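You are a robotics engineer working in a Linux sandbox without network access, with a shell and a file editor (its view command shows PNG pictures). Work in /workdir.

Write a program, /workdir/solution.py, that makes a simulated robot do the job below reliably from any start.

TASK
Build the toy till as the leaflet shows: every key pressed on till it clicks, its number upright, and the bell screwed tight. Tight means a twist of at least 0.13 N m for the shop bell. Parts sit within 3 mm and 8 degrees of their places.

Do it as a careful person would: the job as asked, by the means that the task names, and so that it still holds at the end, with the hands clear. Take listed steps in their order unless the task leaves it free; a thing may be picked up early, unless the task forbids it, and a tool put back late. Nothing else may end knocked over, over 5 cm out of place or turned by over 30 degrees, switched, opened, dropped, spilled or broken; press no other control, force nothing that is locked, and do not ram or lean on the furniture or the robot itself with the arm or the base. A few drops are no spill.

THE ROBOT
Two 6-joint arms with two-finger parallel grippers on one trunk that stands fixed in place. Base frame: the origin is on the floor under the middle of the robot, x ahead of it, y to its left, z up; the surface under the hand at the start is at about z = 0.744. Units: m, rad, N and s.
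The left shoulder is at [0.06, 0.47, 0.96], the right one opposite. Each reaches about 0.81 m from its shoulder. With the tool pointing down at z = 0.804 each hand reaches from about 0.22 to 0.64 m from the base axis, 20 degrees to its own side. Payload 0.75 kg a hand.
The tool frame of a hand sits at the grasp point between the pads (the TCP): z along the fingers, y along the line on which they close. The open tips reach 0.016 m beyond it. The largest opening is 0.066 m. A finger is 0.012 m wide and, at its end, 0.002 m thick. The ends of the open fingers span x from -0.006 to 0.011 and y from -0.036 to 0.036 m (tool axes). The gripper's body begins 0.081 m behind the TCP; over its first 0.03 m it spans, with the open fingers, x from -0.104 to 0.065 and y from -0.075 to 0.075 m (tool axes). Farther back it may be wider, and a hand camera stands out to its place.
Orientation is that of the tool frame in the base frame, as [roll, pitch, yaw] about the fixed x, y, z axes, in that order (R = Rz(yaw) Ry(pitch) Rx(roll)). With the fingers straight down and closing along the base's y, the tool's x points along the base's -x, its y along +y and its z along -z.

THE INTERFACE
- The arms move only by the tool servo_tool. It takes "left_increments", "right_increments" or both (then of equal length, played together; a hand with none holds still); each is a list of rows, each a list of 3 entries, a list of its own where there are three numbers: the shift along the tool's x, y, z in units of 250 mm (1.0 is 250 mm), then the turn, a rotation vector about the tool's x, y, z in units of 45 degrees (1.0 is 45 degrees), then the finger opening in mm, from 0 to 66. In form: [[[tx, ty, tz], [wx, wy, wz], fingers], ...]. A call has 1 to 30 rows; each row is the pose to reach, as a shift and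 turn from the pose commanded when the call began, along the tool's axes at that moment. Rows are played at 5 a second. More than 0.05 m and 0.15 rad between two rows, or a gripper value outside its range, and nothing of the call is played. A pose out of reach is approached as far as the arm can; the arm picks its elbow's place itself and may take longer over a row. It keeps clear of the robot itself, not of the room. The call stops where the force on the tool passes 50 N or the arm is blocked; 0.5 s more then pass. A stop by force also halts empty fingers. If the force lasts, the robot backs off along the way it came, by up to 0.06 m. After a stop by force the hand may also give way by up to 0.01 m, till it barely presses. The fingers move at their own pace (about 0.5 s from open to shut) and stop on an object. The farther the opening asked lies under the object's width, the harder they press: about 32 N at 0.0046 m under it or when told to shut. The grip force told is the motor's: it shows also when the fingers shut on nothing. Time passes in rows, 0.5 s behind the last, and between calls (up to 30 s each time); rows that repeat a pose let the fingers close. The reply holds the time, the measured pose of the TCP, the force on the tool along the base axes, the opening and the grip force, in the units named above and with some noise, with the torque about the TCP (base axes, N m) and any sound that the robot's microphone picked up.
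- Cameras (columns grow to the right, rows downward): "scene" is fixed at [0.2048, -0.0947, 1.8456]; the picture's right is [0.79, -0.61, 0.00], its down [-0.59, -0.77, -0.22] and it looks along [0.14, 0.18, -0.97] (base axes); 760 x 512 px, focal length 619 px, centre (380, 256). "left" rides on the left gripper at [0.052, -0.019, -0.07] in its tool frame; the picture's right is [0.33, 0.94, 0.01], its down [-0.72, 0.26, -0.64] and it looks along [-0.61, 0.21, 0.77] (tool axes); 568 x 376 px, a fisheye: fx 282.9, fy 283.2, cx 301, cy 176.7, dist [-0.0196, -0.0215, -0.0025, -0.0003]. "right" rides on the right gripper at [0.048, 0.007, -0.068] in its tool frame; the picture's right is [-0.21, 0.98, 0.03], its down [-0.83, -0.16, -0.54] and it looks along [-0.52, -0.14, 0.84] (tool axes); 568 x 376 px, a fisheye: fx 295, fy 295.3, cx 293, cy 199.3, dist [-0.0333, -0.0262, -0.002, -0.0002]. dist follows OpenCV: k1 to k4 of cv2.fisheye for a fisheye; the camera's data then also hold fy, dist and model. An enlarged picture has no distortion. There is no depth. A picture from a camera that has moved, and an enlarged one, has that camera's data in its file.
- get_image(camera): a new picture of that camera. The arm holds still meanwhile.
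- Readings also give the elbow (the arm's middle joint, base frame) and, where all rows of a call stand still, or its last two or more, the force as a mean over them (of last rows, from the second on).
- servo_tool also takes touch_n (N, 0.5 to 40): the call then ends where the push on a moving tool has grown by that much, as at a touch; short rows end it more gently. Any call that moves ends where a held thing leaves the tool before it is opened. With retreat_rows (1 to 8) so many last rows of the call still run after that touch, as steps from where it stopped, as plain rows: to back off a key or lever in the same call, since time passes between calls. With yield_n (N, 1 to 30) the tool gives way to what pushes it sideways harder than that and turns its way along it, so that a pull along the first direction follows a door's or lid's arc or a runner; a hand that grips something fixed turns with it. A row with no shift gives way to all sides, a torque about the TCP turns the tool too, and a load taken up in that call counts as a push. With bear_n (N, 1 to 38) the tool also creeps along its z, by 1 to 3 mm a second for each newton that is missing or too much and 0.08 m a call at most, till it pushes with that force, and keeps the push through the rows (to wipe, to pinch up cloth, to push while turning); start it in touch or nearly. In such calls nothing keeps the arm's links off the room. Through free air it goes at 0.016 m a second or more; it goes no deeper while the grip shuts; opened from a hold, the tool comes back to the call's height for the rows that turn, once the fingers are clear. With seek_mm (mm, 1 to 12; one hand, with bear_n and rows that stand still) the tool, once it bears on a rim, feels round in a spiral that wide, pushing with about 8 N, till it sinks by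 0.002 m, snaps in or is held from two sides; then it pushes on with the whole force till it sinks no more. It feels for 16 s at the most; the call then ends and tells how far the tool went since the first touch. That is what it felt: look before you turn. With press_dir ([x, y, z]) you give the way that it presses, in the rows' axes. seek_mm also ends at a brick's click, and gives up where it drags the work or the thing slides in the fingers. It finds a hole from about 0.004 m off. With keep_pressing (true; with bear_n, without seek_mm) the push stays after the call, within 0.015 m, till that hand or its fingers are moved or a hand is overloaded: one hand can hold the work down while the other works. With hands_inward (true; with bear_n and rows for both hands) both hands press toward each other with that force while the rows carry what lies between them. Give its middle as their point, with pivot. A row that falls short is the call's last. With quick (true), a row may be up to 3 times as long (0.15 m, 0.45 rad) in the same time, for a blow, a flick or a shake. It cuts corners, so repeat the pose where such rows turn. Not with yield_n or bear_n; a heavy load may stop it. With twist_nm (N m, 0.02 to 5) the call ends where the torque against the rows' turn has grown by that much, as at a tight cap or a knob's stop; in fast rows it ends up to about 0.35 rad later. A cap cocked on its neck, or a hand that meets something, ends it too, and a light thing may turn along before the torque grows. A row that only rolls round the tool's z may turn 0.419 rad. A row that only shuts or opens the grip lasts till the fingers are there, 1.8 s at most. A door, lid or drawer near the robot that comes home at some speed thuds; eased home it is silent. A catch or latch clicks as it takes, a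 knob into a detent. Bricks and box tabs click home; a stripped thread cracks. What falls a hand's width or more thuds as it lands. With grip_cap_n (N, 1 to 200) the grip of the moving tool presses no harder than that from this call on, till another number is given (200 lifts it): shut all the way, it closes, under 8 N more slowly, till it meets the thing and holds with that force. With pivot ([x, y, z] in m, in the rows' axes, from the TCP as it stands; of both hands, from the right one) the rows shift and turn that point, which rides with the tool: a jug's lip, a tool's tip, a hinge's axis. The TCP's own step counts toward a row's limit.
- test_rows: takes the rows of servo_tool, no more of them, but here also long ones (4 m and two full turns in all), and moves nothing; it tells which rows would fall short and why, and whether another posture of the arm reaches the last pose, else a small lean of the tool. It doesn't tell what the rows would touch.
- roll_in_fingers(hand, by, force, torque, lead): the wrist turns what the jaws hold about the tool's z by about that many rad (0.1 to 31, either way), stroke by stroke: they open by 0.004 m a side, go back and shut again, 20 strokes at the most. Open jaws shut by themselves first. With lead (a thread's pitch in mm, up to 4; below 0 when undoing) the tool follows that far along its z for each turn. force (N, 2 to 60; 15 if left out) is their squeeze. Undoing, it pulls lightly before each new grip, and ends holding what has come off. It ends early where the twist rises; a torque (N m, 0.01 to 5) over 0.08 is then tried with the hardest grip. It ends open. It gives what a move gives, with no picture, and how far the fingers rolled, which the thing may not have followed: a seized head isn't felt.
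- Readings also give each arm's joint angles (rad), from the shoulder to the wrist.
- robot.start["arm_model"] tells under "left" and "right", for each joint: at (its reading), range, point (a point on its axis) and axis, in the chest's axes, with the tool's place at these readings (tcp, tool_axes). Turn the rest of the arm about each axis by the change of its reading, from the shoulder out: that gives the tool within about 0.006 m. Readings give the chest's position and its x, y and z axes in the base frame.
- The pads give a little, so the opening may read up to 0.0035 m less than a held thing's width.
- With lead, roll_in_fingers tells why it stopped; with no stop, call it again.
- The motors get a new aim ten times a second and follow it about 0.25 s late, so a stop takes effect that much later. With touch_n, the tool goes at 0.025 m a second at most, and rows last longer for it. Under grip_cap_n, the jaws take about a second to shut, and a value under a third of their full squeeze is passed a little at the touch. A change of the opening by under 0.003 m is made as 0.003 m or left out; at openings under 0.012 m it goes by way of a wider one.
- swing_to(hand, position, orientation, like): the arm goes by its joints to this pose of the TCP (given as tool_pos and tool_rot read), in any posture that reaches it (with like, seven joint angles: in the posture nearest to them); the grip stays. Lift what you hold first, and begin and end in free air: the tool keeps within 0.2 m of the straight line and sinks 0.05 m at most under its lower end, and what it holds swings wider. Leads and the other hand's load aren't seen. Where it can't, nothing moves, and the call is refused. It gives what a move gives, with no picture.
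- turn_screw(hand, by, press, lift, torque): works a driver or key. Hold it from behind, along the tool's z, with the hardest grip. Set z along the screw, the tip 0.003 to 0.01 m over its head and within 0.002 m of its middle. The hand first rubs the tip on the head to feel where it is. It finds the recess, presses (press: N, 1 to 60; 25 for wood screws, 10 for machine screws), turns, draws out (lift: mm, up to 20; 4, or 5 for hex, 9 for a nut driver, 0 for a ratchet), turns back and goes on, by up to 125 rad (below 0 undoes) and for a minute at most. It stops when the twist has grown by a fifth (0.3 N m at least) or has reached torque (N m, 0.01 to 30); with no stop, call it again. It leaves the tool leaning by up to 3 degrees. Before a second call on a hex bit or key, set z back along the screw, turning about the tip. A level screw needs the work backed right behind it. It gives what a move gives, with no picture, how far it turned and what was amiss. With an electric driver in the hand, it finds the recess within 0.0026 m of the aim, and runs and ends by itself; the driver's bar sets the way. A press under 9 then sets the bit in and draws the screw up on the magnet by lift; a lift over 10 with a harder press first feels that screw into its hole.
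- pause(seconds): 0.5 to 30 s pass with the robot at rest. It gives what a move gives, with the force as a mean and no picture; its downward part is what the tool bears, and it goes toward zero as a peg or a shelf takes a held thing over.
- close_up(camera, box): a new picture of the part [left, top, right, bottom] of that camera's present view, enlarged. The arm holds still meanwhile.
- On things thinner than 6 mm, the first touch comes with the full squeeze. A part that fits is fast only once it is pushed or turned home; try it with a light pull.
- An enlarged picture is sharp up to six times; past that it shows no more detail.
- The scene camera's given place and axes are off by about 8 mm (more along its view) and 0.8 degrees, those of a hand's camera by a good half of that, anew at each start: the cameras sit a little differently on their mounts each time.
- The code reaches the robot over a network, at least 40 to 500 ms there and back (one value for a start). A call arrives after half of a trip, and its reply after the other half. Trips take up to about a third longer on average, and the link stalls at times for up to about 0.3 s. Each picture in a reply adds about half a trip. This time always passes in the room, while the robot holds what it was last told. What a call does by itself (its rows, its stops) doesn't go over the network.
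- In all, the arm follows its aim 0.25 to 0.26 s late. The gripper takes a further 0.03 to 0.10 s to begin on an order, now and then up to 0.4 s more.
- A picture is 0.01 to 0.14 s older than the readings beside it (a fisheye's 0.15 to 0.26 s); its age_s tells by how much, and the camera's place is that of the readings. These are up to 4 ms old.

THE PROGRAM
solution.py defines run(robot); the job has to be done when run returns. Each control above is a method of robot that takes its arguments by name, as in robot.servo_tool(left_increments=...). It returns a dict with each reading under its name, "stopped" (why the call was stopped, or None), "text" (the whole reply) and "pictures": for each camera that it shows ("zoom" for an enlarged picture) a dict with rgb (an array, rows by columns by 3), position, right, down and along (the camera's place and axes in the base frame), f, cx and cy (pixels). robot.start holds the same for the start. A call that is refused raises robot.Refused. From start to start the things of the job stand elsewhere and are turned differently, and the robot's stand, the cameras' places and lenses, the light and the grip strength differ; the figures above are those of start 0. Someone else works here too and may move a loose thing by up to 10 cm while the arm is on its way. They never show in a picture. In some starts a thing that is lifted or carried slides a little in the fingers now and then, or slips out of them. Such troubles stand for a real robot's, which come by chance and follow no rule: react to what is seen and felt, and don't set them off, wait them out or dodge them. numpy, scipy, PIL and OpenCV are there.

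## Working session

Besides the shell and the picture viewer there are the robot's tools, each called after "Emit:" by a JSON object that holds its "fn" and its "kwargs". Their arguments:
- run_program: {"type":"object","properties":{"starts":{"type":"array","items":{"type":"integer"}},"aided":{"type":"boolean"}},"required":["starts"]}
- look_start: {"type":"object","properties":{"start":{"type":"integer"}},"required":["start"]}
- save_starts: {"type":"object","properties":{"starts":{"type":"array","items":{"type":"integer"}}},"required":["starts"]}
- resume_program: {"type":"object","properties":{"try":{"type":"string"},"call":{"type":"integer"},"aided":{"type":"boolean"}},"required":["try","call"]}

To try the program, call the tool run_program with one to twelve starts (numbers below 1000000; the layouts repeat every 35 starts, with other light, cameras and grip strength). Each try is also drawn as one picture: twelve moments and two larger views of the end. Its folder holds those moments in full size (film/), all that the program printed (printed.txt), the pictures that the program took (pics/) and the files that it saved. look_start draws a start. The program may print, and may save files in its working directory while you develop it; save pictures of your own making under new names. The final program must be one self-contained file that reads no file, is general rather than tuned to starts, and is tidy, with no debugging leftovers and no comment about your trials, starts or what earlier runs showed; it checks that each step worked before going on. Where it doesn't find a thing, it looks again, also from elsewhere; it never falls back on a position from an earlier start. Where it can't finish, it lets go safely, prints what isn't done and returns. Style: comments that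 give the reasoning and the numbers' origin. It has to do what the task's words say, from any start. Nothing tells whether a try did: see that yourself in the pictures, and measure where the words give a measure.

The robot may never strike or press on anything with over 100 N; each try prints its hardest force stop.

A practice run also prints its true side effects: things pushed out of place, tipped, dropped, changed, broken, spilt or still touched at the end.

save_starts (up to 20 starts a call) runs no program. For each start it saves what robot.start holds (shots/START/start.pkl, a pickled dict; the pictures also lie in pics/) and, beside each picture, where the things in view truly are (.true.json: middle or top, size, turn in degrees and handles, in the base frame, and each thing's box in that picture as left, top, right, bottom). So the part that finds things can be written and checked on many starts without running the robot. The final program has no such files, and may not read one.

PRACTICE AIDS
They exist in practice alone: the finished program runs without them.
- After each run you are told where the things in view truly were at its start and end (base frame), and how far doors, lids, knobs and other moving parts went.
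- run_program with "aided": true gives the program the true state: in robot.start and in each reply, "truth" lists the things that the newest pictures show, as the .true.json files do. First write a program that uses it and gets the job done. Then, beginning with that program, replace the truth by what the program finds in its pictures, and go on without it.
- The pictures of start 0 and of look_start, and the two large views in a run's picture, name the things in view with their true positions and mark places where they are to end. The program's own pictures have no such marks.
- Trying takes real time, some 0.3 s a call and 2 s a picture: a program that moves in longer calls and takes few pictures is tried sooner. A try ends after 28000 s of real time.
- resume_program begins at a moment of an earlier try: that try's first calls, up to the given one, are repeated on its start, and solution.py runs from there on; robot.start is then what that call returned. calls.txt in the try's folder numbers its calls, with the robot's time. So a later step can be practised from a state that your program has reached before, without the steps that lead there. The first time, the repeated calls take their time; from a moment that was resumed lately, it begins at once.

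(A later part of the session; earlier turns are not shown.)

Emit:
{"fn": "run_program", "kwargs": {"starts": [500,501,502,503,504,505,506,507]}}

```text
start 500: the program ran to its end; ended at 1505 s after 943 calls; force stops 0; side effects: none; picture: runs/062_start500/film.png
truly, at the start (base frame, m): till body middle [0.503, -0.028, 0.782], turned -98.0 degrees; cash insert middle [0.561, 0.382, 0.759], turned 179.0 degrees; display post middle [0.562, -0.427, 0.775], turned 77.0 degrees; price display middle [0.547, -0.326, 0.762], turned -90.0 degrees; paper roll middle [0.363, -0.199, 0.758], turned 59.0 degrees; gold play coin middle [0.447, -0.408, 0.763], turned 109.0 degrees; silver play coin middle [0.416, -0.317, 0.761], turned 109.0 degrees; brown play coin middle [0.432, -0.363, 0.759], turned 109.0 degrees; number five key middle [0.371, 0.174, 0.749], turned -80.0 degrees; number seven key middle [0.294, 0.268, 0.749], turned 107.0 degrees; number two key middle [0.3, 0.039, 0.749], turned -156.0 degrees; number nine key middle [0.351, -0.01, 0.749], turned -160.0 degrees; number one key middle [0.308, 0.425, 0.749], turned 26.0 degrees; number zero key middle [0.323, 0.138, 0.749], turned 89.0 degrees; number eight key middle [0.658, 0.085, 0.749], turned -166.0 degrees; number three key middle [0.339, -0.083, 0.749], turned -151.0 degrees
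truly, at the end (base frame, m): till body middle [0.397, -0.01, 0.782], turned -169.0 degrees; cash insert middle [0.39, 0.026, 0.765], turned -169.0 degrees; display post middle [0.458, -0.06, 0.828], turned 101.0 degrees; price display middle [0.458, -0.06, 0.869], turned -169.0 degrees; paper roll middle [0.328, -0.079, 0.813], turned 11.0 degrees; gold play coin middle [0.314, -0.023, 0.81], turned 11.0 degrees; silver play coin middle [0.31, 0.008, 0.808], turned -169.0 degrees; brown play coin middle [0.302, 0.039, 0.806], turned 12.0 degrees; number five key middle [0.441, 0.022, 0.801], turned -169.0 degrees; number seven key middle [0.485, -0.007, 0.801], turned -169.0 degrees; number two key middle [0.433, 0.059, 0.801], turned -169.0 degrees; number nine key middle [0.412, -0.021, 0.801], turned -168.0 degrees; number one key middle [0.47, 0.066, 0.801], turned -168.0 degrees; number zero key middle [0.359, 0.044, 0.801], turned -168.0 degrees; number eight key middle [0.448, -0.014, 0.801], turned -168.0 degrees; number three key middle [0.397, 0.051, 0.801], turned -168.0 degrees
bell: tightened with 0.28 N m
The till is built.

start 501: the program ran to its end; ended at 1675 s after 978 calls; force stops 0; side effects: none; picture: runs/062_start501/film.png
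truly, at the start (base frame, m): till body middle [0.498, 0.026, 0.778], turned 22.0 degrees; cash insert middle [0.441, 0.324, 0.755], turned -77.0 degrees; display post middle [0.517, -0.231, 0.772], turned -7.0 degrees; price display middle [0.355, -0.379, 0.758], turned 136.0 degrees; paper roll middle [0.298, -0.048, 0.754], turned -12.0 degrees; gold play coin middle [0.386, -0.284, 0.759], turned -68.0 degrees; silver play coin middle [0.35, -0.192, 0.757], turned -68.0 degrees; brown play coin middle [0.369, -0.239, 0.755], turned 112.0 degrees; number five key middle [0.292, 0.423, 0.745], turned 35.0 degrees; number seven key middle [0.412, 0.131, 0.745], turned -90.0 degrees; number two key middle [0.425, 0.509, 0.745], turned 9.0 degrees; number nine key middle [0.344, 0.36, 0.745], turned -64.0 degrees; number one key middle [0.302, 0.213, 0.745], turned -46.0 degrees; number zero key middle [0.364, 0.109, 0.745], turned -14.0 degrees; number eight key middle [0.287, 0.011, 0.745], turned 152.0 degrees; number three key middle [0.494, 0.463, 0.745], turned 102.0 degrees
truly, at the end (base frame, m): till body middle [0.382, 0.023, 0.778], turned -166.0 degrees; cash insert middle [0.373, 0.059, 0.762], turned -166.0 degrees; display post middle [0.446, -0.026, 0.826], turned 14.0 degrees; price display middle [0.446, -0.026, 0.868], turned -166.0 degrees; paper roll middle [0.315, -0.05, 0.811], turned -166.0 degrees; gold play coin middle [0.3, 0.007, 0.808], turned 14.0 degrees; silver play coin middle [0.291, 0.037, 0.806], turned 14.0 degrees; brown play coin middle [0.283, 0.068, 0.804], turned -166.0 degrees; number five key middle [0.425, 0.058, 0.798], turned -166.0 degrees; number seven key middle [0.471, 0.03, 0.798], turned -166.0 degrees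; number two key middle [0.416, 0.095, 0.798], turned -166.0 degrees; number nine key middle [0.397, 0.012, 0.798], turned -166.0 degrees; number one key middle [0.453, 0.104, 0.798], turned -166.0 degrees; number zero key middle [0.341, 0.076, 0.798], turned -166.0 degrees; number eight key middle [0.434, 0.021, 0.798], turned -166.0 degrees; number three key middle [0.379, 0.085, 0.798], turned -166.0 degrees
bell: tightened with 0.21 N m
The till is built.

start 502: the program ran to its end; ended at 1530 s after 1115 calls; force stops 0; side effects: none; picture: runs/062_start502/film.png
truly, at the start (base frame, m): till body middle [0.493, -0.055, 0.784], turned -97.0 degrees; cash insert middle [0.433, 0.225, 0.761], turned -175.0 degrees; display post middle [0.229, -0.197, 0.778], turned 17.0 degrees; price display middle [0.541, -0.34, 0.764], turned 121.0 degrees; paper roll middle [0.248, 0.033, 0.76], turned -176.0 degrees; gold play coin middle [0.309, -0.261, 0.765], turned 83.0 degrees; silver play coin middle [0.297, -0.359, 0.763], turned 83.0 degrees; brown play coin middle [0.303, -0.311, 0.761], turned -94.0 degrees; number five key middle [0.344, 0.081, 0.751], turned 13.0 degrees; number seven key middle [0.569, 0.233, 0.751], turned -13.0 degrees; number two key middle [0.334, -0.072, 0.751], turned -170.0 degrees; number nine key middle [0.605, 0.307, 0.751], turned -159.0 degrees; number one key middle [0.238, -0.025, 0.751], turned -144.0 degrees; number zero key middle [0.229, -0.101, 0.751], turned 171.0 degrees; number eight key middle [0.338, 0.36, 0.751], turned -91.0 degrees; number three key middle [0.418, 0.108, 0.751], turned -32.0 degrees
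truly, at the end (base frame, m): till body middle [0.395, 0.0, 0.784], turned -165.0 degrees; cash insert middle [0.385, 0.036, 0.767], turned -165.0 degrees; display post middle [0.46, -0.048, 0.832], turned -75.0 degrees; price display middle [0.46, -0.049, 0.874], turned -165.0 degrees; paper roll middle [0.33, -0.074, 0.817], turned -165.0 degrees; gold play coin middle [0.31, -0.018, 0.814], turned -166.0 degrees; silver play coin middle [0.303, 0.013, 0.812], turned -166.0 degrees; brown play coin middle [0.295, 0.044, 0.81], turned 15.0 degrees; number five key middle [0.438, 0.036, 0.804], turned -165.0 degrees; number seven key middle [0.485, 0.009, 0.804], turned -165.0 degrees; number two key middle [0.428, 0.073, 0.804], turned -165.0 degrees; number nine key middle [0.411, -0.011, 0.804], turned -165.0 degrees; number one key middle [0.465, 0.083, 0.804], turned -165.0 degrees; number zero key middle [0.352, 0.053, 0.804], turned -165.0 degrees; number eight key middle [0.448, -0.001, 0.804], turned -165.0 degrees; number three key middle [0.391, 0.063, 0.804], turned -165.0 degrees
bell: tightened with 0.21 N m
The till is built.

start 503: the program ran to its end; ended at 1270 s after 977 calls; force stops 0; side effects: none; picture: runs/062_start503/film.png
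truly, at the start (base frame, m): till body middle [0.532, -0.012, 0.776], turned 98.0 degrees; cash insert middle [0.557, 0.322, 0.752], turned -65.0 degrees; display post middle [0.619, -0.271, 0.769], turned -12.0 degrees; price display middle [0.38, -0.153, 0.756], turned -38.0 degrees; paper roll middle [0.351, -0.017, 0.751], turned 26.0 degrees; gold play coin middle [0.331, -0.272, 0.756], turned 93.0 degrees; silver play coin middle [0.336, -0.373, 0.754], turned 93.0 degrees; brown play coin middle [0.334, -0.324, 0.752], turned 93.0 degrees; number five key middle [0.259, 0.219, 0.742], turned -158.0 degrees; number seven key middle [0.57, 0.166, 0.742], turned -130.0 degrees; number two key middle [0.306, 0.062, 0.742], turned 40.0 degrees; number nine key middle [0.401, 0.348, 0.742], turned 16.0 degrees; number one key middle [0.254, 0.376, 0.742], turned 138.0 degrees; number zero key middle [0.424, 0.223, 0.742], turned -72.0 degrees; number eight key middle [0.293, 0.242, 0.742], turned 93.0 degrees; number three key middle [0.353, 0.286, 0.742], turned -94.0 degrees
truly, at the end (base frame, m): till body middle [0.374, 0.01, 0.776], turned -165.0 degrees; cash insert middle [0.365, 0.047, 0.759], turned -165.0 degrees; display post middle [0.441, -0.038, 0.824], turned 15.0 degrees; price display middle [0.441, -0.038, 0.867], turned -165.0 degrees; paper roll middle [0.308, -0.066, 0.809], turned 15.0 degrees; gold play coin middle [0.292, -0.007, 0.806], turned -165.0 degrees; silver play coin middle [0.282, 0.023, 0.804], turned -165.0 degrees; brown play coin middle [0.274, 0.054, 0.802], turned -164.0 degrees; number five key middle [0.418, 0.046, 0.796], turned -165.0 degrees; number seven key middle [0.465, 0.019, 0.796], turned -165.0 degrees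; number two key middle [0.408, 0.084, 0.796], turned -165.0 degrees; number nine key middle [0.391, -0.001, 0.796], turned -165.0 degrees; number one key middle [0.445, 0.094, 0.796], turned -165.0 degrees; number zero key middle [0.331, 0.063, 0.796], turned -165.0 degrees; number eight key middle [0.428, 0.009, 0.796], turned -165.0 degrees; number three key middle [0.371, 0.074, 0.796], turned -165.0 degrees
the till could not be carried to its site
bell: tightened with 0.20 N m
The till is built.

start 504: the program ran to its end; ended at 1248 s after 973 calls; force stops 0; side effects: none; picture: runs/062_start504/film.png
truly, at the start (base frame, m): till body middle [0.554, -0.013, 0.779], turned -83.0 degrees; cash insert middle [0.523, 0.238, 0.757], turned 171.0 degrees; display post middle [0.457, -0.386, 0.773], turned -26.0 degrees; price display middle [0.327, -0.317, 0.76], turned -118.0 degrees; paper roll middle [0.391, -0.076, 0.756], turned -48.0 degrees; gold play coin middle [0.387, -0.221, 0.761], turned 90.0 degrees; silver play coin middle [0.392, -0.314, 0.759], turned 93.0 degrees; brown play coin middle [0.39, -0.268, 0.757], turned 93.0 degrees; number five key middle [0.248, 0.411, 0.748], turned -16.0 degrees; number seven key middle [0.352, 0.032, 0.748], turned -22.0 degrees; number two key middle [0.366, 0.339, 0.748], turned -4.0 degrees; number nine key middle [0.29, 0.232, 0.748], turned -76.0 degrees; number one key middle [0.421, 0.028, 0.748], turned -35.0 degrees; number zero key middle [0.536, 0.124, 0.748], turned 61.0 degrees; number eight key middle [0.268, 0.112, 0.748], turned -140.0 degrees; number three key middle [0.459, 0.447, 0.748], turned 145.0 degrees
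truly, at the end (base frame, m): till body middle [0.372, -0.027, 0.779], turned -166.0 degrees; cash insert middle [0.364, 0.007, 0.763], turned -166.0 degrees; display post middle [0.432, -0.073, 0.823], turned 14.0 degrees; price display middle [0.432, -0.073, 0.863], turned -166.0 degrees; paper roll middle [0.31, -0.095, 0.809], turned -166.0 degrees; gold play coin middle [0.296, -0.042, 0.807], turned -166.0 degrees; silver play coin middle [0.288, -0.013, 0.804], turned -166.0 degrees; brown play coin middle [0.28, 0.015, 0.803], turned -166.0 degrees; number five key middle [0.412, 0.006, 0.797], turned -166.0 degrees; number seven key middle [0.455, -0.02, 0.797], turned -166.0 degrees; number two key middle [0.404, 0.04, 0.797], turned -166.0 degrees; number nine key middle [0.386, -0.037, 0.797], turned -167.0 degrees; number one key middle [0.438, 0.048, 0.797], turned -166.0 degrees; number zero key middle [0.333, 0.023, 0.797], turned -166.0 degrees; number eight key middle [0.421, -0.029, 0.797], turned -166.0 degrees; number three key middle [0.37, 0.032, 0.797], turned -166.0 degrees
bell: tightened with 0.23 N m
The till is built.

start 505: the program ran to its end; ended at 1430 s after 958 calls; force stops 0; side effects: none; picture: runs/062_start505/film.png
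truly, at the start (base frame, m): till body middle [0.538, -0.064, 0.77], turned -112.0 degrees; cash insert middle [0.595, 0.354, 0.749], turned -6.0 degrees; display post middle [0.685, 0.13, 0.764], turned -42.0 degrees; price display middle [0.746, -0.362, 0.752], turned -41.0 degrees; paper roll middle [0.437, -0.243, 0.748], turned 163.0 degrees; gold play coin middle [0.438, -0.431, 0.753], turned 78.0 degrees; silver play coin middle [0.456, -0.345, 0.751], turned 78.0 degrees; brown play coin middle [0.447, -0.389, 0.749], turned 78.0 degrees; number five key middle [0.324, 0.007, 0.741], turned -133.0 degrees; number seven key middle [0.406, 0.366, 0.741], turned -31.0 degrees; number two key middle [0.435, 0.241, 0.741], turned -71.0 degrees; number nine key middle [0.401, 0.212, 0.741], turned 80.0 degrees; number one key middle [0.425, 0.02, 0.741], turned 128.0 degrees; number zero key middle [0.586, 0.125, 0.741], turned 141.0 degrees; number eight key middle [0.39, 0.054, 0.741], turned 18.0 degrees; number three key middle [0.655, 0.207, 0.741], turned -116.0 degrees
truly, at the end (base frame, m): till body middle [0.394, 0.011, 0.77], turned -168.0 degrees; cash insert middle [0.387, 0.043, 0.755], turned -168.0 degrees; display post middle [0.449, -0.034, 0.812], turned -78.0 degrees; price display middle [0.45, -0.034, 0.85], turned -167.0 degrees; paper roll middle [0.333, -0.053, 0.799], turned -167.0 degrees; gold play coin middle [0.319, -0.002, 0.796], turned -168.0 degrees; silver play coin middle [0.314, 0.026, 0.794], turned -168.0 degrees; brown play coin middle [0.307, 0.053, 0.792], turned -168.0 degrees; number five key middle [0.433, 0.041, 0.788], turned -168.0 degrees; number seven key middle [0.473, 0.015, 0.788], turned -168.0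 degrees; number two key middle [0.426, 0.074, 0.788], turned -168.0 degrees; number nine key middle [0.407, 0.001, 0.788], turned -168.0 degrees; number one key middle [0.459, 0.081, 0.788], turned -168.0 degrees; number zero key middle [0.358, 0.059, 0.788], turned -167.0 degrees; number eight key middle [0.44, 0.008, 0.788], turned -168.0 degrees; number three key middle [0.393, 0.067, 0.788], turned -167.0 degrees
bell: tightened with 0.28 N m
The till is built.

start 506: the program ran to its end; ended at 2092 s after 1466 calls; force stops 0; side effects: none; picture: runs/062_start506/film.png
truly, at the start (base frame, m): till body middle [0.496, -0.05, 0.771], turned -95.0 degrees; cash insert middle [0.471, 0.229, 0.749], turned -94.0 degrees; display post middle [0.27, -0.45, 0.765], turned -110.0 degrees; price display middle [0.433, -0.345, 0.752], turned 0.0 degrees; paper roll middle [0.32, -0.225, 0.748], turned 179.0 degrees; gold play coin middle [0.331, -0.453, 0.753], turned 109.0 degrees; silver play coin middle [0.295, -0.363, 0.751], turned -68.0 degrees; brown play coin middle [0.314, -0.409, 0.749], turned 112.0 degrees; number five key middle [0.336, 0.152, 0.739], turned -160.0 degrees; number seven key middle [0.278, 0.209, 0.739], turned 12.0 degrees; number two key middle [0.282, 0.123, 0.739], turned -161.0 degrees; number nine key middle [0.564, 0.18, 0.739], turned -86.0 degrees; number one key middle [0.308, 0.267, 0.739], turned 155.0 degrees; number zero key middle [0.317, -0.15, 0.739], turned 115.0 degrees; number eight key middle [0.531, 0.334, 0.739], turned 25.0 degrees; number three key middle [0.436, 0.385, 0.739], turned 38.0 degrees
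truly, at the end (base frame, m): till body middle [0.38, -0.004, 0.771], turned -164.0 degrees; cash insert middle [0.371, 0.031, 0.755], turned -164.0 degrees; display post middle [0.444, -0.05, 0.818], turned -164.0 degrees; price display middle [0.445, -0.05, 0.859], turned -164.0 degrees; paper roll middle [0.317, -0.078, 0.803], turned -164.0 degrees; gold play coin middle [0.3, -0.022, 0.8], turned 16.0 degrees; silver play coin middle [0.292, 0.007, 0.798], turned 16.0 degrees; brown play coin middle [0.283, 0.037, 0.796], turned 16.0 degrees; number five key middle [0.421, 0.031, 0.791], turned -164.0 degrees; number seven key middle [0.467, 0.006, 0.791], turned -164.0 degrees; number two key middle [0.411, 0.067, 0.791], turned -164.0 degrees; number nine key middle [0.396, -0.015, 0.791], turned -164.0 degrees; number one key middle [0.447, 0.077, 0.791], turned -164.0 degrees; number zero key middle [0.338, 0.046, 0.791], turned -164.0 degrees; number eight key middle [0.431, -0.004, 0.791], turned -164.0 degrees; number three key middle [0.375, 0.057, 0.791], turned -164.0 degrees
the brown coin is not to be found
bell: tightened with 0.22 N m
The till is built.

start 507: the program ran to its end; ended at 1443 s after 982 calls; force stops 0; side effects: none; picture: runs/062_start507/film.png
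truly, at the start (base frame, m): till body middle [0.509, -0.105, 0.782], turned -90.0 degrees; cash insert middle [0.51, 0.212, 0.759], turned -103.0 degrees; display post middle [0.552, -0.364, 0.775], turned 120.0 degrees; price display middle [0.551, -0.488, 0.762], turned -84.0 degrees; paper roll middle [0.431, -0.417, 0.758], turned -95.0 degrees; gold play coin middle [0.304, -0.44, 0.763], turned 70.0 degrees; silver play coin middle [0.337, -0.348, 0.761], turned 70.0 degrees; brown play coin middle [0.32, -0.395, 0.759], turned 70.0 degrees; number five key middle [0.588, 0.059, 0.749], turned 92.0 degrees; number seven key middle [0.345, 0.292, 0.749], turned 43.0 degrees; number two key middle [0.341, -0.015, 0.749], turned -57.0 degrees; number nine key middle [0.634, 0.147, 0.749], turned 99.0 degrees; number one key middle [0.337, 0.251, 0.749], turned -22.0 degrees; number zero key middle [0.401, 0.109, 0.749], turned -24.0 degrees; number eight key middle [0.333, 0.16, 0.749], turned -103.0 degrees; number three key middle [0.434, 0.066, 0.749], turned -173.0 degrees
truly, at the end (base frame, m): till body middle [0.372, -0.022, 0.782], turned -165.0 degrees; cash insert middle [0.362, 0.013, 0.765], turned -165.0 degrees; display post middle [0.436, -0.07, 0.828], turned -165.0 degrees; price display middle [0.436, -0.07, 0.87], turned -165.0 degrees; paper roll middle [0.308, -0.095, 0.814], turned 15.0 degrees; gold play coin middle [0.29, -0.039, 0.811], turned -166.0 degrees; silver play coin middle [0.283, -0.008, 0.809], turned -165.0 degrees; brown play coin middle [0.275, 0.022, 0.806], turned -165.0 degrees; number five key middle [0.415, 0.013, 0.801], turned -165.0 degrees; number seven key middle [0.46, -0.014, 0.801], turned -166.0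 degrees; number two key middle [0.405, 0.049, 0.801], turned -165.0 degrees; number nine key middle [0.388, -0.033, 0.801], turned -165.0 degrees; number one key middle [0.441, 0.058, 0.801], turned -165.0 degrees; number zero key middle [0.331, 0.03, 0.801], turned -165.0 degrees; number eight key middle [0.424, -0.024, 0.801], turned -166.0 degrees; number three key middle [0.369, 0.039, 0.801], turned -165.0 degrees
bell: tightened with 0.20 N m
The till is built.
```

```bash
cd /workdir && cat src/g_cell.py
```

```text
# ---------------------------------------------------------------- the work cell

def lookout(arm, target, distance, lean, spin, side=0.0):
    """The tool's pose that shows a point just beside the fingertips, from so far away.

    lean tips the fingers away from the shoulder, side tips them sideways, spin turns the wrist.
    """
    away = target - arm.chain.shoulder
    R = Rz(np.arctan2(away[1], away[0])) @ Ry(-lean) @ Rx(side) @ Rz(spin) @ DOWN
    camera = arm.chain.mount[:3, 3]
    return pose(target - R @ (camera + distance * unit([-0.25, -2 * camera[1], 1])), R)


CELL, CORNER, GRID = 2 * MM, np.array([-0.1, -0.9]), (550, 900)      # the map of the table: a cell's size, origin, cells
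LOOKOUTS = [(x, y) for k, y in enumerate((0.53, 0.32, 0.11)) for x in (0.29, 0.47, 0.65)[::(-1) ** k]]
ROBOT = [block(None, 560, 1300, 0, 832, 0, -100)] + [block(None, 190, 190, 0, 1030, 60, 50, y) for y in (-470, 470)]


def cells_of(points):
    index = np.clip(np.rint((points[..., :2] - CORNER) / CELL).astype(int), 0, np.array(GRID) - 1)
    return index[..., 0], index[..., 1]


def disc(radius):
    return cv2.getStructuringElement(cv2.MORPH_ELLIPSE, (2 * round(radius / CELL) + 1,) * 2)


def stamp(grid, points, value):
    """Fills the cells under the convex hull of the points."""
    cv2.fillConvexPoly(grid, cv2.convexHull(np.int32(np.stack(cells_of(points)[::-1], -1))), float(value))
    return grid


class Cell:
    """What is known of the table, the till and the parts, and the means to look at them."""

    def __init__(self, robot):
        self.robot = robot
        self.arms = {hand: Arm(robot, hand) for hand in HANDS}
        self.arms["left"].other, self.arms["right"].other = self.arms["right"], self.arms["left"]
        self.table, self.scale = 0.744, 1.0          # the task's rough height, until measured
        self.parts, self.busy = {}, None
        self.floor = self.clutter = None             # maps: where there is table; how high other things stand
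        self.towers = None                           # the same for the carton and the leaflet alone, with a margin

    @property
    def till(self):
        return self.parts["till"]

    @property
    def pieces(self):
        return list(self.parts.values())[2:]

    @property
    def loose(self):
        """The pieces that have been found and are not yet on the till."""
        return [part for part in self.pieces if part.pose is not None and part.on is not self.till]

    def put(self, carrier, T):
        """Notes a new pose of a thing, and of what rides on it."""
        for part in self.pieces:
            if part.on is carrier:
                part.pose = T @ inv(carrier.pose) @ part.pose
        carrier.pose = T

    def astray(self, part):
        """Whether a part lies loose on the till, where it may lean on a stem."""
        return part.on is None and apply(part.pose, part.points)[:, 2].min() > self.table + 0.03

    def bodies(self, but=(), seen_from=np.eye(4)):
        return [(p.solids, inv(seen_from) @ p.pose) for p in self.parts.values() if p.pose is not None and p not in but]

    def hiding(self, pic, but):
        return pic.fingers + self.bodies(but, pic.pose)

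    def heights(self, but=()):
        """The map of the highest known thing over each cell. A top keeps the slope it is seen with: a degree is 4 mm across the till."""
        grid = np.full(GRID, self.table, np.float32)
        for solids, T in self.bodies(but) + [(ROBOT, np.eye(4))]:
            up = T[:3, 2] if T[2, 2] > 0.99 else Z
            for points in (apply(T, solid.points) for solid in solids):
                j, i = cv2.findNonZero(stamp(np.zeros(GRID, np.uint8), points, 1)).reshape(-1, 2).T
                grid[i, j] = np.maximum(grid[i, j], (np.max(points @ up) - (CORNER + np.c_[i, j] * CELL) @ up[:2]) / up[2])
        return grid

    def travel(self, arm, target, speed=0.3):
        """Takes the tool, with what it holds, to a pose: by the lowest arch that clears everything."""
        if self.busy not in (None, arm.hand):
            other = self.arms[self.busy]
            self.travel(other, other.chain.fk(REST))
        self.busy = arm.hand
        if not arm.aim_known:
            arm.swing(arm.near(raised(arm.tool, 0.01)))
        points = np.vstack([arm.hull(arm.gap)] + ([apply(arm.held, edge_points(arm.part.solids[:1]))] if arm.part else []))
        heights = cv2.dilate(np.max([self.heights([arm.part]), self.clutter, self.towers], 0), disc(8 * MM))
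        ends, best = (arm.tool, target), (np.inf, None)
        for rise in np.arange(0, 0.27, 0.03):
            top = min(T[2, 3] for T in ends) + rise
            stops = [arm.angles] + [arm.near(raised(T, max(0, top - T[2, 3]))) for T in ends] + [arm.near(target)]
            path = np.vstack([np.linspace(a, b, 2 + int(np.abs(a - b).max() / 0.04)) for a, b in zip(stops, stops[1:])])
            clouds = np.array([apply(arm.chain.fk(q), points) for q in path])
            dips = np.maximum(heights[cells_of(clouds)] + 15 * MM - clouds[..., 2], 0).sum(1)
            # Near its two ends the tool may be as close to things as it is at these.
            near_end = np.min([norm(clouds[..., :2] - clouds[k, :, :2]).max(1) for k in (0, -1)], 0) < 6 * MM
            best = min(best, (np.max(dips * ~near_end) + 0.01 * rise, stops), key=lambda b: b[0])
            if best[0] <= 0.01 * rise:
                break
        arm.check(arm.follow([[stop] for stop in best[1][1:]], speed))

    def view_from(self, arm, point, distance, spin=0.0, side=0.0, lean=-10 * DEG):
        """Takes an empty hand to where it sees the point, leaning no more than its reach needs."""
        views = np.array([lookout(arm, point, distance, lean + more * DEG, spin, side) for more in range(0, 70, 4)])
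        clouds = np.array([apply(T, arm.hull(OPEN)) for T in views])
        heights = cv2.dilate(np.max([self.heights(), self.clutter, self.towers], 0), disc(0.015))
        ok = arm.chain.ik_many(views, 0.01)[1] & np.all(clouds[..., 2] > heights[cells_of(clouds)] + 0.02, 1)
        if ok.any():
            arm.opening = OPEN
            self.travel(arm, views[ok][0])
        return ok.any()

    def nearest_arm(self, point):
        return min(self.arms.values(), key=lambda arm: norm(point - arm.chain.shoulder) - 0.1 * (arm.hand == self.busy))

    def built(self, pic):
        """The solids of the till and of the parts on it, in the till's frame.

        The drawer's front, and any side seen so aslant that it mirrors the table, would give false edges; they are masked.
        """
        camera = (inv(self.till.pose) @ pic.pose)[:3, 3]
        masks = [mask.resized(self.scale) for mask in SIDES
                 if mask is SIDES[0] or 0 < (camera - mask.middle * self.scale)[:2] @ unit(mask.middle[:2]) < 0.4 * camera[2]]
        return self.till.solids + masks + [solid.moved(inv(self.till.pose) @ part.pose, part.name in STEMS)
                                           for part in self.pieces if part.on is self.till for solid in part.solids]

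    def find_till_again(self):
        """Looks for the till from above, wherever about its last place it may now stand."""
        till = self.till
        for spin, arm in itertools.product((0, 60 * DEG), sorted(self.arms.values(), key=lambda a: a.hand != self.busy)):
            if self.view_from(arm, till.pose[:3, 3], 0.38, spin):
                pic = arm.look_at(till.pose[:3, 3], 0.27)
                T, share = settle(pic, self.built(pic), till.pose, pic.fingers, 0.012)
                if share < 0.8:
                    fit = find_till(pic, self.table, self.built(pic))
                    if fit.share > share:
                        T, share = settle(pic, self.built(pic), levelled(pic.pose @ fit.T, self.table), pic.fingers, 8 * MM)
                note("find_till_again", share, T)
                if share > 0.7:
                    return self.put(till, T)
        raise Trouble("the till is not to be seen")

    def examine(self, arm, spot, level, length, candidates, fallen):
        """Takes a close picture of a spot, and notes a candidate that is seen there better than it was before."""
        if candidates[0].colour == "brown" and self.clutter[cells_of(spot)] > self.table + MM:
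            return                                   # a wooden stand has a coin's colour, and edges enough
        pic = arm.look_at(spot, 1.6 * max(part.radius for part in candidates) + 0.015)
        unsure = [p for p in self.parts.values() if p.score < SURE or p.on in candidates]
        others = self.hiding(pic, unsure)
        score, T, part = identify(pic, spot, length, level, candidates, others, fallen, level > self.table)
        note("identify", spot, length, part.name, score)
        if part.name == "rack":                      # the rack counts as found when its coins are
            for coin, share, P in coins_in_rack(pic, self.parts, T, others) if score > 0.85 else ():
                if share > coin.score and coin.on is not self.till:
                    coin.pose, coin.score, coin.on, part.pose = P, share, part, T
            part.score = min(self.parts[name].score for name in SLOTS)
        elif score >= SURE or score > part.score and not any(overlap(apply(T, 0.8 * part.points), apply(P, solids[0].points))
                                                             for solids, P in self.bodies(unsure + [self.till] * int(level > self.table))):
            part.pose, part.score, part.on = T, score, None

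    def look_round(self, arm, point, wanted, fallen=False):
        """Takes a wide picture, and a closer one of each patch in it that may be a wanted part."""
        view = Overview(arm.look_at(point, 0.18), self.table)
        for colour in ("yellow", "blue", "green", "wood", "brown", "grey", "chrome"):
            open_ = [part for part in wanted if part.score < SURE]
            for pixel, length in list(view.patches(colour, self.bodies(open_, view.pic.pose))):
                candidates = [part for part in open_ if part.colour == colour and part.score < SURE
                              and (1.2 if colour == "wood" else 0.4) * part.radius < length < 2 * part.radius + 0.025]
                if candidates:
                    self.examine(arm, on_level(view.pic, pixel, self.table + 0.015), self.table, length, candidates, fallen)
        return view

    def comb(self, arm, view, part):
        """Tries the part's outline on everything unexplained on the table, and on all of its colour that has fallen on the till."""
        pic, others = view.pic, self.hiding(view.pic, [part])
        deck = apply(self.till.pose, np.mgrid[-96:97:16, -72:73:16, DECK + 4:DECK + 5].reshape(3, -1).T * MM * self.scale)
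        alike = np.isin(view.tints, TINTS[part.colour]) & ~view.covered(self.hiding(pic, [part, self.till, self.parts["drawer"]]), 2)
        places = [(pixel, self.table) for pixel in view.unexplained(others)]
        places += [(pic.pixels(apply(inv(pic.pose), spot + 8 * MM * Z)), spot[2]) for spot in deck[view.shows(alike, deck + 8 * MM * Z)]]
        fits = [(*locate(pic, part, pixel, 0.015, level, part.rests, others, level > self.table), level) for pixel, level in places]
        for T, share, level in sorted(fits, key=lambda f: -f[1])[:4]:
            if share > 0.6 and part.score < SURE:
                self.examine(arm, apply(T, part.middle), level, 2 * part.radius, [part], True)

    def find(self, part, near=None):
        """Looks for a part: from several sides about a point, or about a doubtful sighting; else all over the table."""
        part.lose()
        wanted = [part]
        if part.name in SLOTS:
            wanted.append(self.parts["rack"])
            wanted[1].score = 0.0

        def look(point, *stance):
            arm = self.nearest_arm(point)
            if part.score < SURE and self.view_from(arm, point, *stance):
                view = self.look_round(arm, point, wanted, True)
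                if part.score < LIKELY and part.name != "drawer":        # its colour can't be missed
                    self.comb(arm, view, part)

        def circle_round(point):
            for distance, spin, side, lean in ((0.34, 0, 0, -10), (0.24, 70, 20, 10), (0.24, -70, -20, 10), (0.24, 150, 0, -15)):
                look(point if part.score < LIKELY else part.pose[:3, 3], distance, spin * DEG, side * DEG, lean * DEG)

        points = [np.array([x, y * side, self.table]) for side in (1, -1) for x, y in LOOKOUTS]
        if near is not None:
            points.sort(key=lambda point: norm(point - near))
            circle_round(np.r_[near[:2], self.table])
        for point in points:
            best = part.score
            if best < LIKELY:
                look(point, 0.3, 40 * DEG)
                if part.score > best:
                    circle_round(part.pose[:3, 3])
        note("find", part.name, part.score, part.pose)
        if part.pose is None:
            raise Trouble(f"the {part} is not to be found")

    def survey(self):
        """Looks over the whole table for the parts, for bare table, and for what else stands there."""
        self.clutter = self.towers = np.full(GRID, self.table + 0.12, np.float32)
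        views = []
        for arm in self.arms.values():
            for x, y in LOOKOUTS:
                point = np.array([x, y * np.sign(arm.chain.shoulder[1]), self.table])
                if self.view_from(arm, point, 0.38):
                    views.append(self.look_round(arm, point, [p for p in self.parts.values() if p.name not in SLOTS]))
                    views[-1].pic.forget()
        self.find_till_again()
        self.map_table(views)
        checkpoint(self, "surveyed")
        for part in self.pieces:
            if part.score < SURE:
                self.find(part, None if part.pose is None else part.pose[:3, 3])
        self.map_table(views)

    def map_table(self, views):
        """Table is where any view shows it. Wood, card and paper stand where none does, as high as no view sees past."""
        shape = np.array(GRID) // 2
        ground = np.c_[CORNER + (np.indices(shape).reshape(2, -1).T + 0.25) * 2 * CELL, np.full(shape.prod(), self.table)]
        bare = np.any([view.shows(view.bare, ground) for view in views], 0)
        known = [view.covered(self.bodies((), view.pic.pose), 3) & ~view.hidden for view in views]
        stuff = ~bare & np.any([view.shows(view.stuff & ~mask, ground) for view, mask in zip(views, known)], 0)
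        tops = np.full(stuff.sum(), 0.2)
        for level in (0.16, 0.12, 0.09, 0.07, 0.055, 0.04, 0.03, 0.02, 0.01):
            points = ground[stuff] + [0, 0, level]
            for view, mask in zip(views, known):
                tops[view.shows(view.bare | (mask & (level > 0.05)), points)] = level
        clutter = np.zeros(len(ground), np.float32)
        clutter[stuff] = tops
        clutter = cv2.morphologyEx(clutter.reshape(shape), cv2.MORPH_OPEN, np.ones((3, 3)))
        labels = cv2.connectedComponents(np.uint8(clutter > 0))[1]
        size = np.sqrt(np.bincount(labels.ravel()))[labels] * 2 * CELL
        clutter[size < 0.042] = 0                    # smaller than any stand: glare, or a part
        towers = np.float32(0.28) * (clutter > 0.1) * (size > 0.12)       # too wide to see past; the carton on its end is that high
        self.clutter, towers = (np.float32(self.table) + grid.repeat(2, 0).repeat(2, 1) for grid in (clutter, towers))
        self.towers = cv2.dilate(towers, disc(0.012))                     # what the map and the hand may be off together
        floor = np.uint8(bare.reshape(shape).repeat(2, 0).repeat(2, 1))
        for part in self.parts.values():
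            if part.pose is not None:
                stamp(floor, apply(part.pose, part.points), 1)
        self.floor = (cv2.morphologyEx(floor, cv2.MORPH_CLOSE, disc(0.024)) > 0) & (self.clutter < self.table + MM)

    def first_sight(self, arm):
        """The till's fit from a high lookout over the middle of the table, or from beside that."""
        side = np.sign(arm.chain.shoulder[1])
        for x, y in ((0.5, 0), (0.5, -0.15 * side), (0.5, 0.15 * side), (0.6, 0), (0.35, 0)):
            for lean in np.arange(15, 60, 5) * DEG:
                angles = arm.chain.ik(lookout(arm, np.array([x, y, self.table]), 0.46, lean, 0), 0.01)
                if angles is not None:
                    arm.swing(angles)
                    pic = arm.look_at(np.array([x, y, self.table]), 0.36)
                    fit = find_till(pic, self.table)
                    if fit.share > 0.7:
                        return pic.pose @ fit.T
                    break
        raise Trouble("the till is not to be seen")

    def circle_till(self, arm):
        """Looks at the till from varied postures, and at the fingers. Gives the sightings, and the best fit of the fingers."""
        till, sightings, fingers = self.first_sight(arm), [], Fit(None)
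        for distance, lean, spin, side in ((0.38, 25, -120, 10), (0.25, 0, -70, -20), (0.36, 50, -25, 20), (0.25, 0, 0, 0),
                                           (0.40, 20, 35, -25), (0.25, 10, 80, 20), (0.30, 40, 130, -10)):
            middle = apply(till, [0, 0, DECK * MM])
            views = [lookout(arm, middle, distance, (lean + more) * DEG, spin * DEG, side * DEG) for more in range(0, 45, 5)]
            angles, ok = arm.chain.ik_many(np.array(views), 0.02)
            ok &= np.array([apply(T, FINGERTIP)[2] for T in views]) > self.table + 0.125
            if not ok.any():
                continue
            arm.follow([angles[ok][:1]])
            pic = arm.look(apply(till, TILL[0].points * 1.25))
            fit = Fit(inv(pic.pose) @ till)
            for reach, slack in ((0.05, 2 * MM), (0.012, MM), (0.003, 0.25 * MM)):
                fit = fit_shape(pic, TILL, fit.T, belief([0.03] * 3 + [0.1] * 3), reach, pic.fingers, slack)
            if fit.share < 0.75:
                fit = find_till(pic, till[2, 3])
            if fit.share > 0.75:
                sightings.append((arm.hand, arm.q, fit))
                till = pic.pose @ fit.T
            if fingers.share < 0.97:
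                fingers = max(self.see_fingers(arm), fingers, key=lambda f: f.share)
                arm.chain.mount = inv(fingers.T)
        arm.follow([[REST]])
        return sightings, fingers

    def measure_up(self):
        """Calibrates both arms on the till. Its views agree to a misfit of 1 or so, unless it has been moved between them."""
        chains = {hand: arm.chain for hand, arm in self.arms.items()}
        for allowed in (1.3, 1.8, 2.5):
            for arm in self.arms.values():
                arm.chain.offsets, arm.chain.mount = np.zeros(6), arm.chain.told_mount
                arm.swing(REST)
            sightings, fingers = zip(*map(self.circle_till, self.arms.values()))
            if min(map(len, sightings)) < 4 or min(fit.share for fit in fingers) < 0.85:
                continue
            hand, q, fit = sightings[-1][-1]
            till = levelled(chains[hand].fk(q) @ chains[hand].mount @ fit.T, self.table)
            till, scale, misfit = calibrate(chains, sum(sightings, []), dict(zip(HANDS, fingers)), till)
            note("calibrated", list(map(len, sightings)), scale, misfit, till, [c.offsets * 1e3 for c in chains.values()])
            if misfit < allowed:
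                self.parts, self.scale, self.table = kit(scale), scale, till[2, 3]
                self.till.pose, self.till.score = till, 1.0
                return
        raise Trouble("the cameras could not be calibrated")

    @staticmethod
    def see_fingers(arm):
        pic = arm.look_at(apply(arm.tool, FINGERTIP / 2), 0.058)
        solids = [s.moved(pose([0, side * arm.gap / 2, 0])) for side in (1, -1) for s in FINGERS[side]]
        fits = []
        for depth in (-9 * MM, 0, 9 * MM):           # only the short tips tell the depth, so start from several
            fit = Fit(inv(nudge(arm.chain.told_mount, [0, 0, depth, 0, 0, 0])))
            for reach, slack in ((0.015, MM), (0.003, 0.4 * MM), (0.001, 0.15 * MM)):
                guess = pose(fit.T[:3, 3], arm.chain.told_mount[:3, :3].T)
                fit = fit_shape(pic, solids, guess, belief([0.01] * 3 + [0.007] * 3), reach, slack=slack)
            fits.append(fit)
        return max(fits, key=lambda f: f.share)
```

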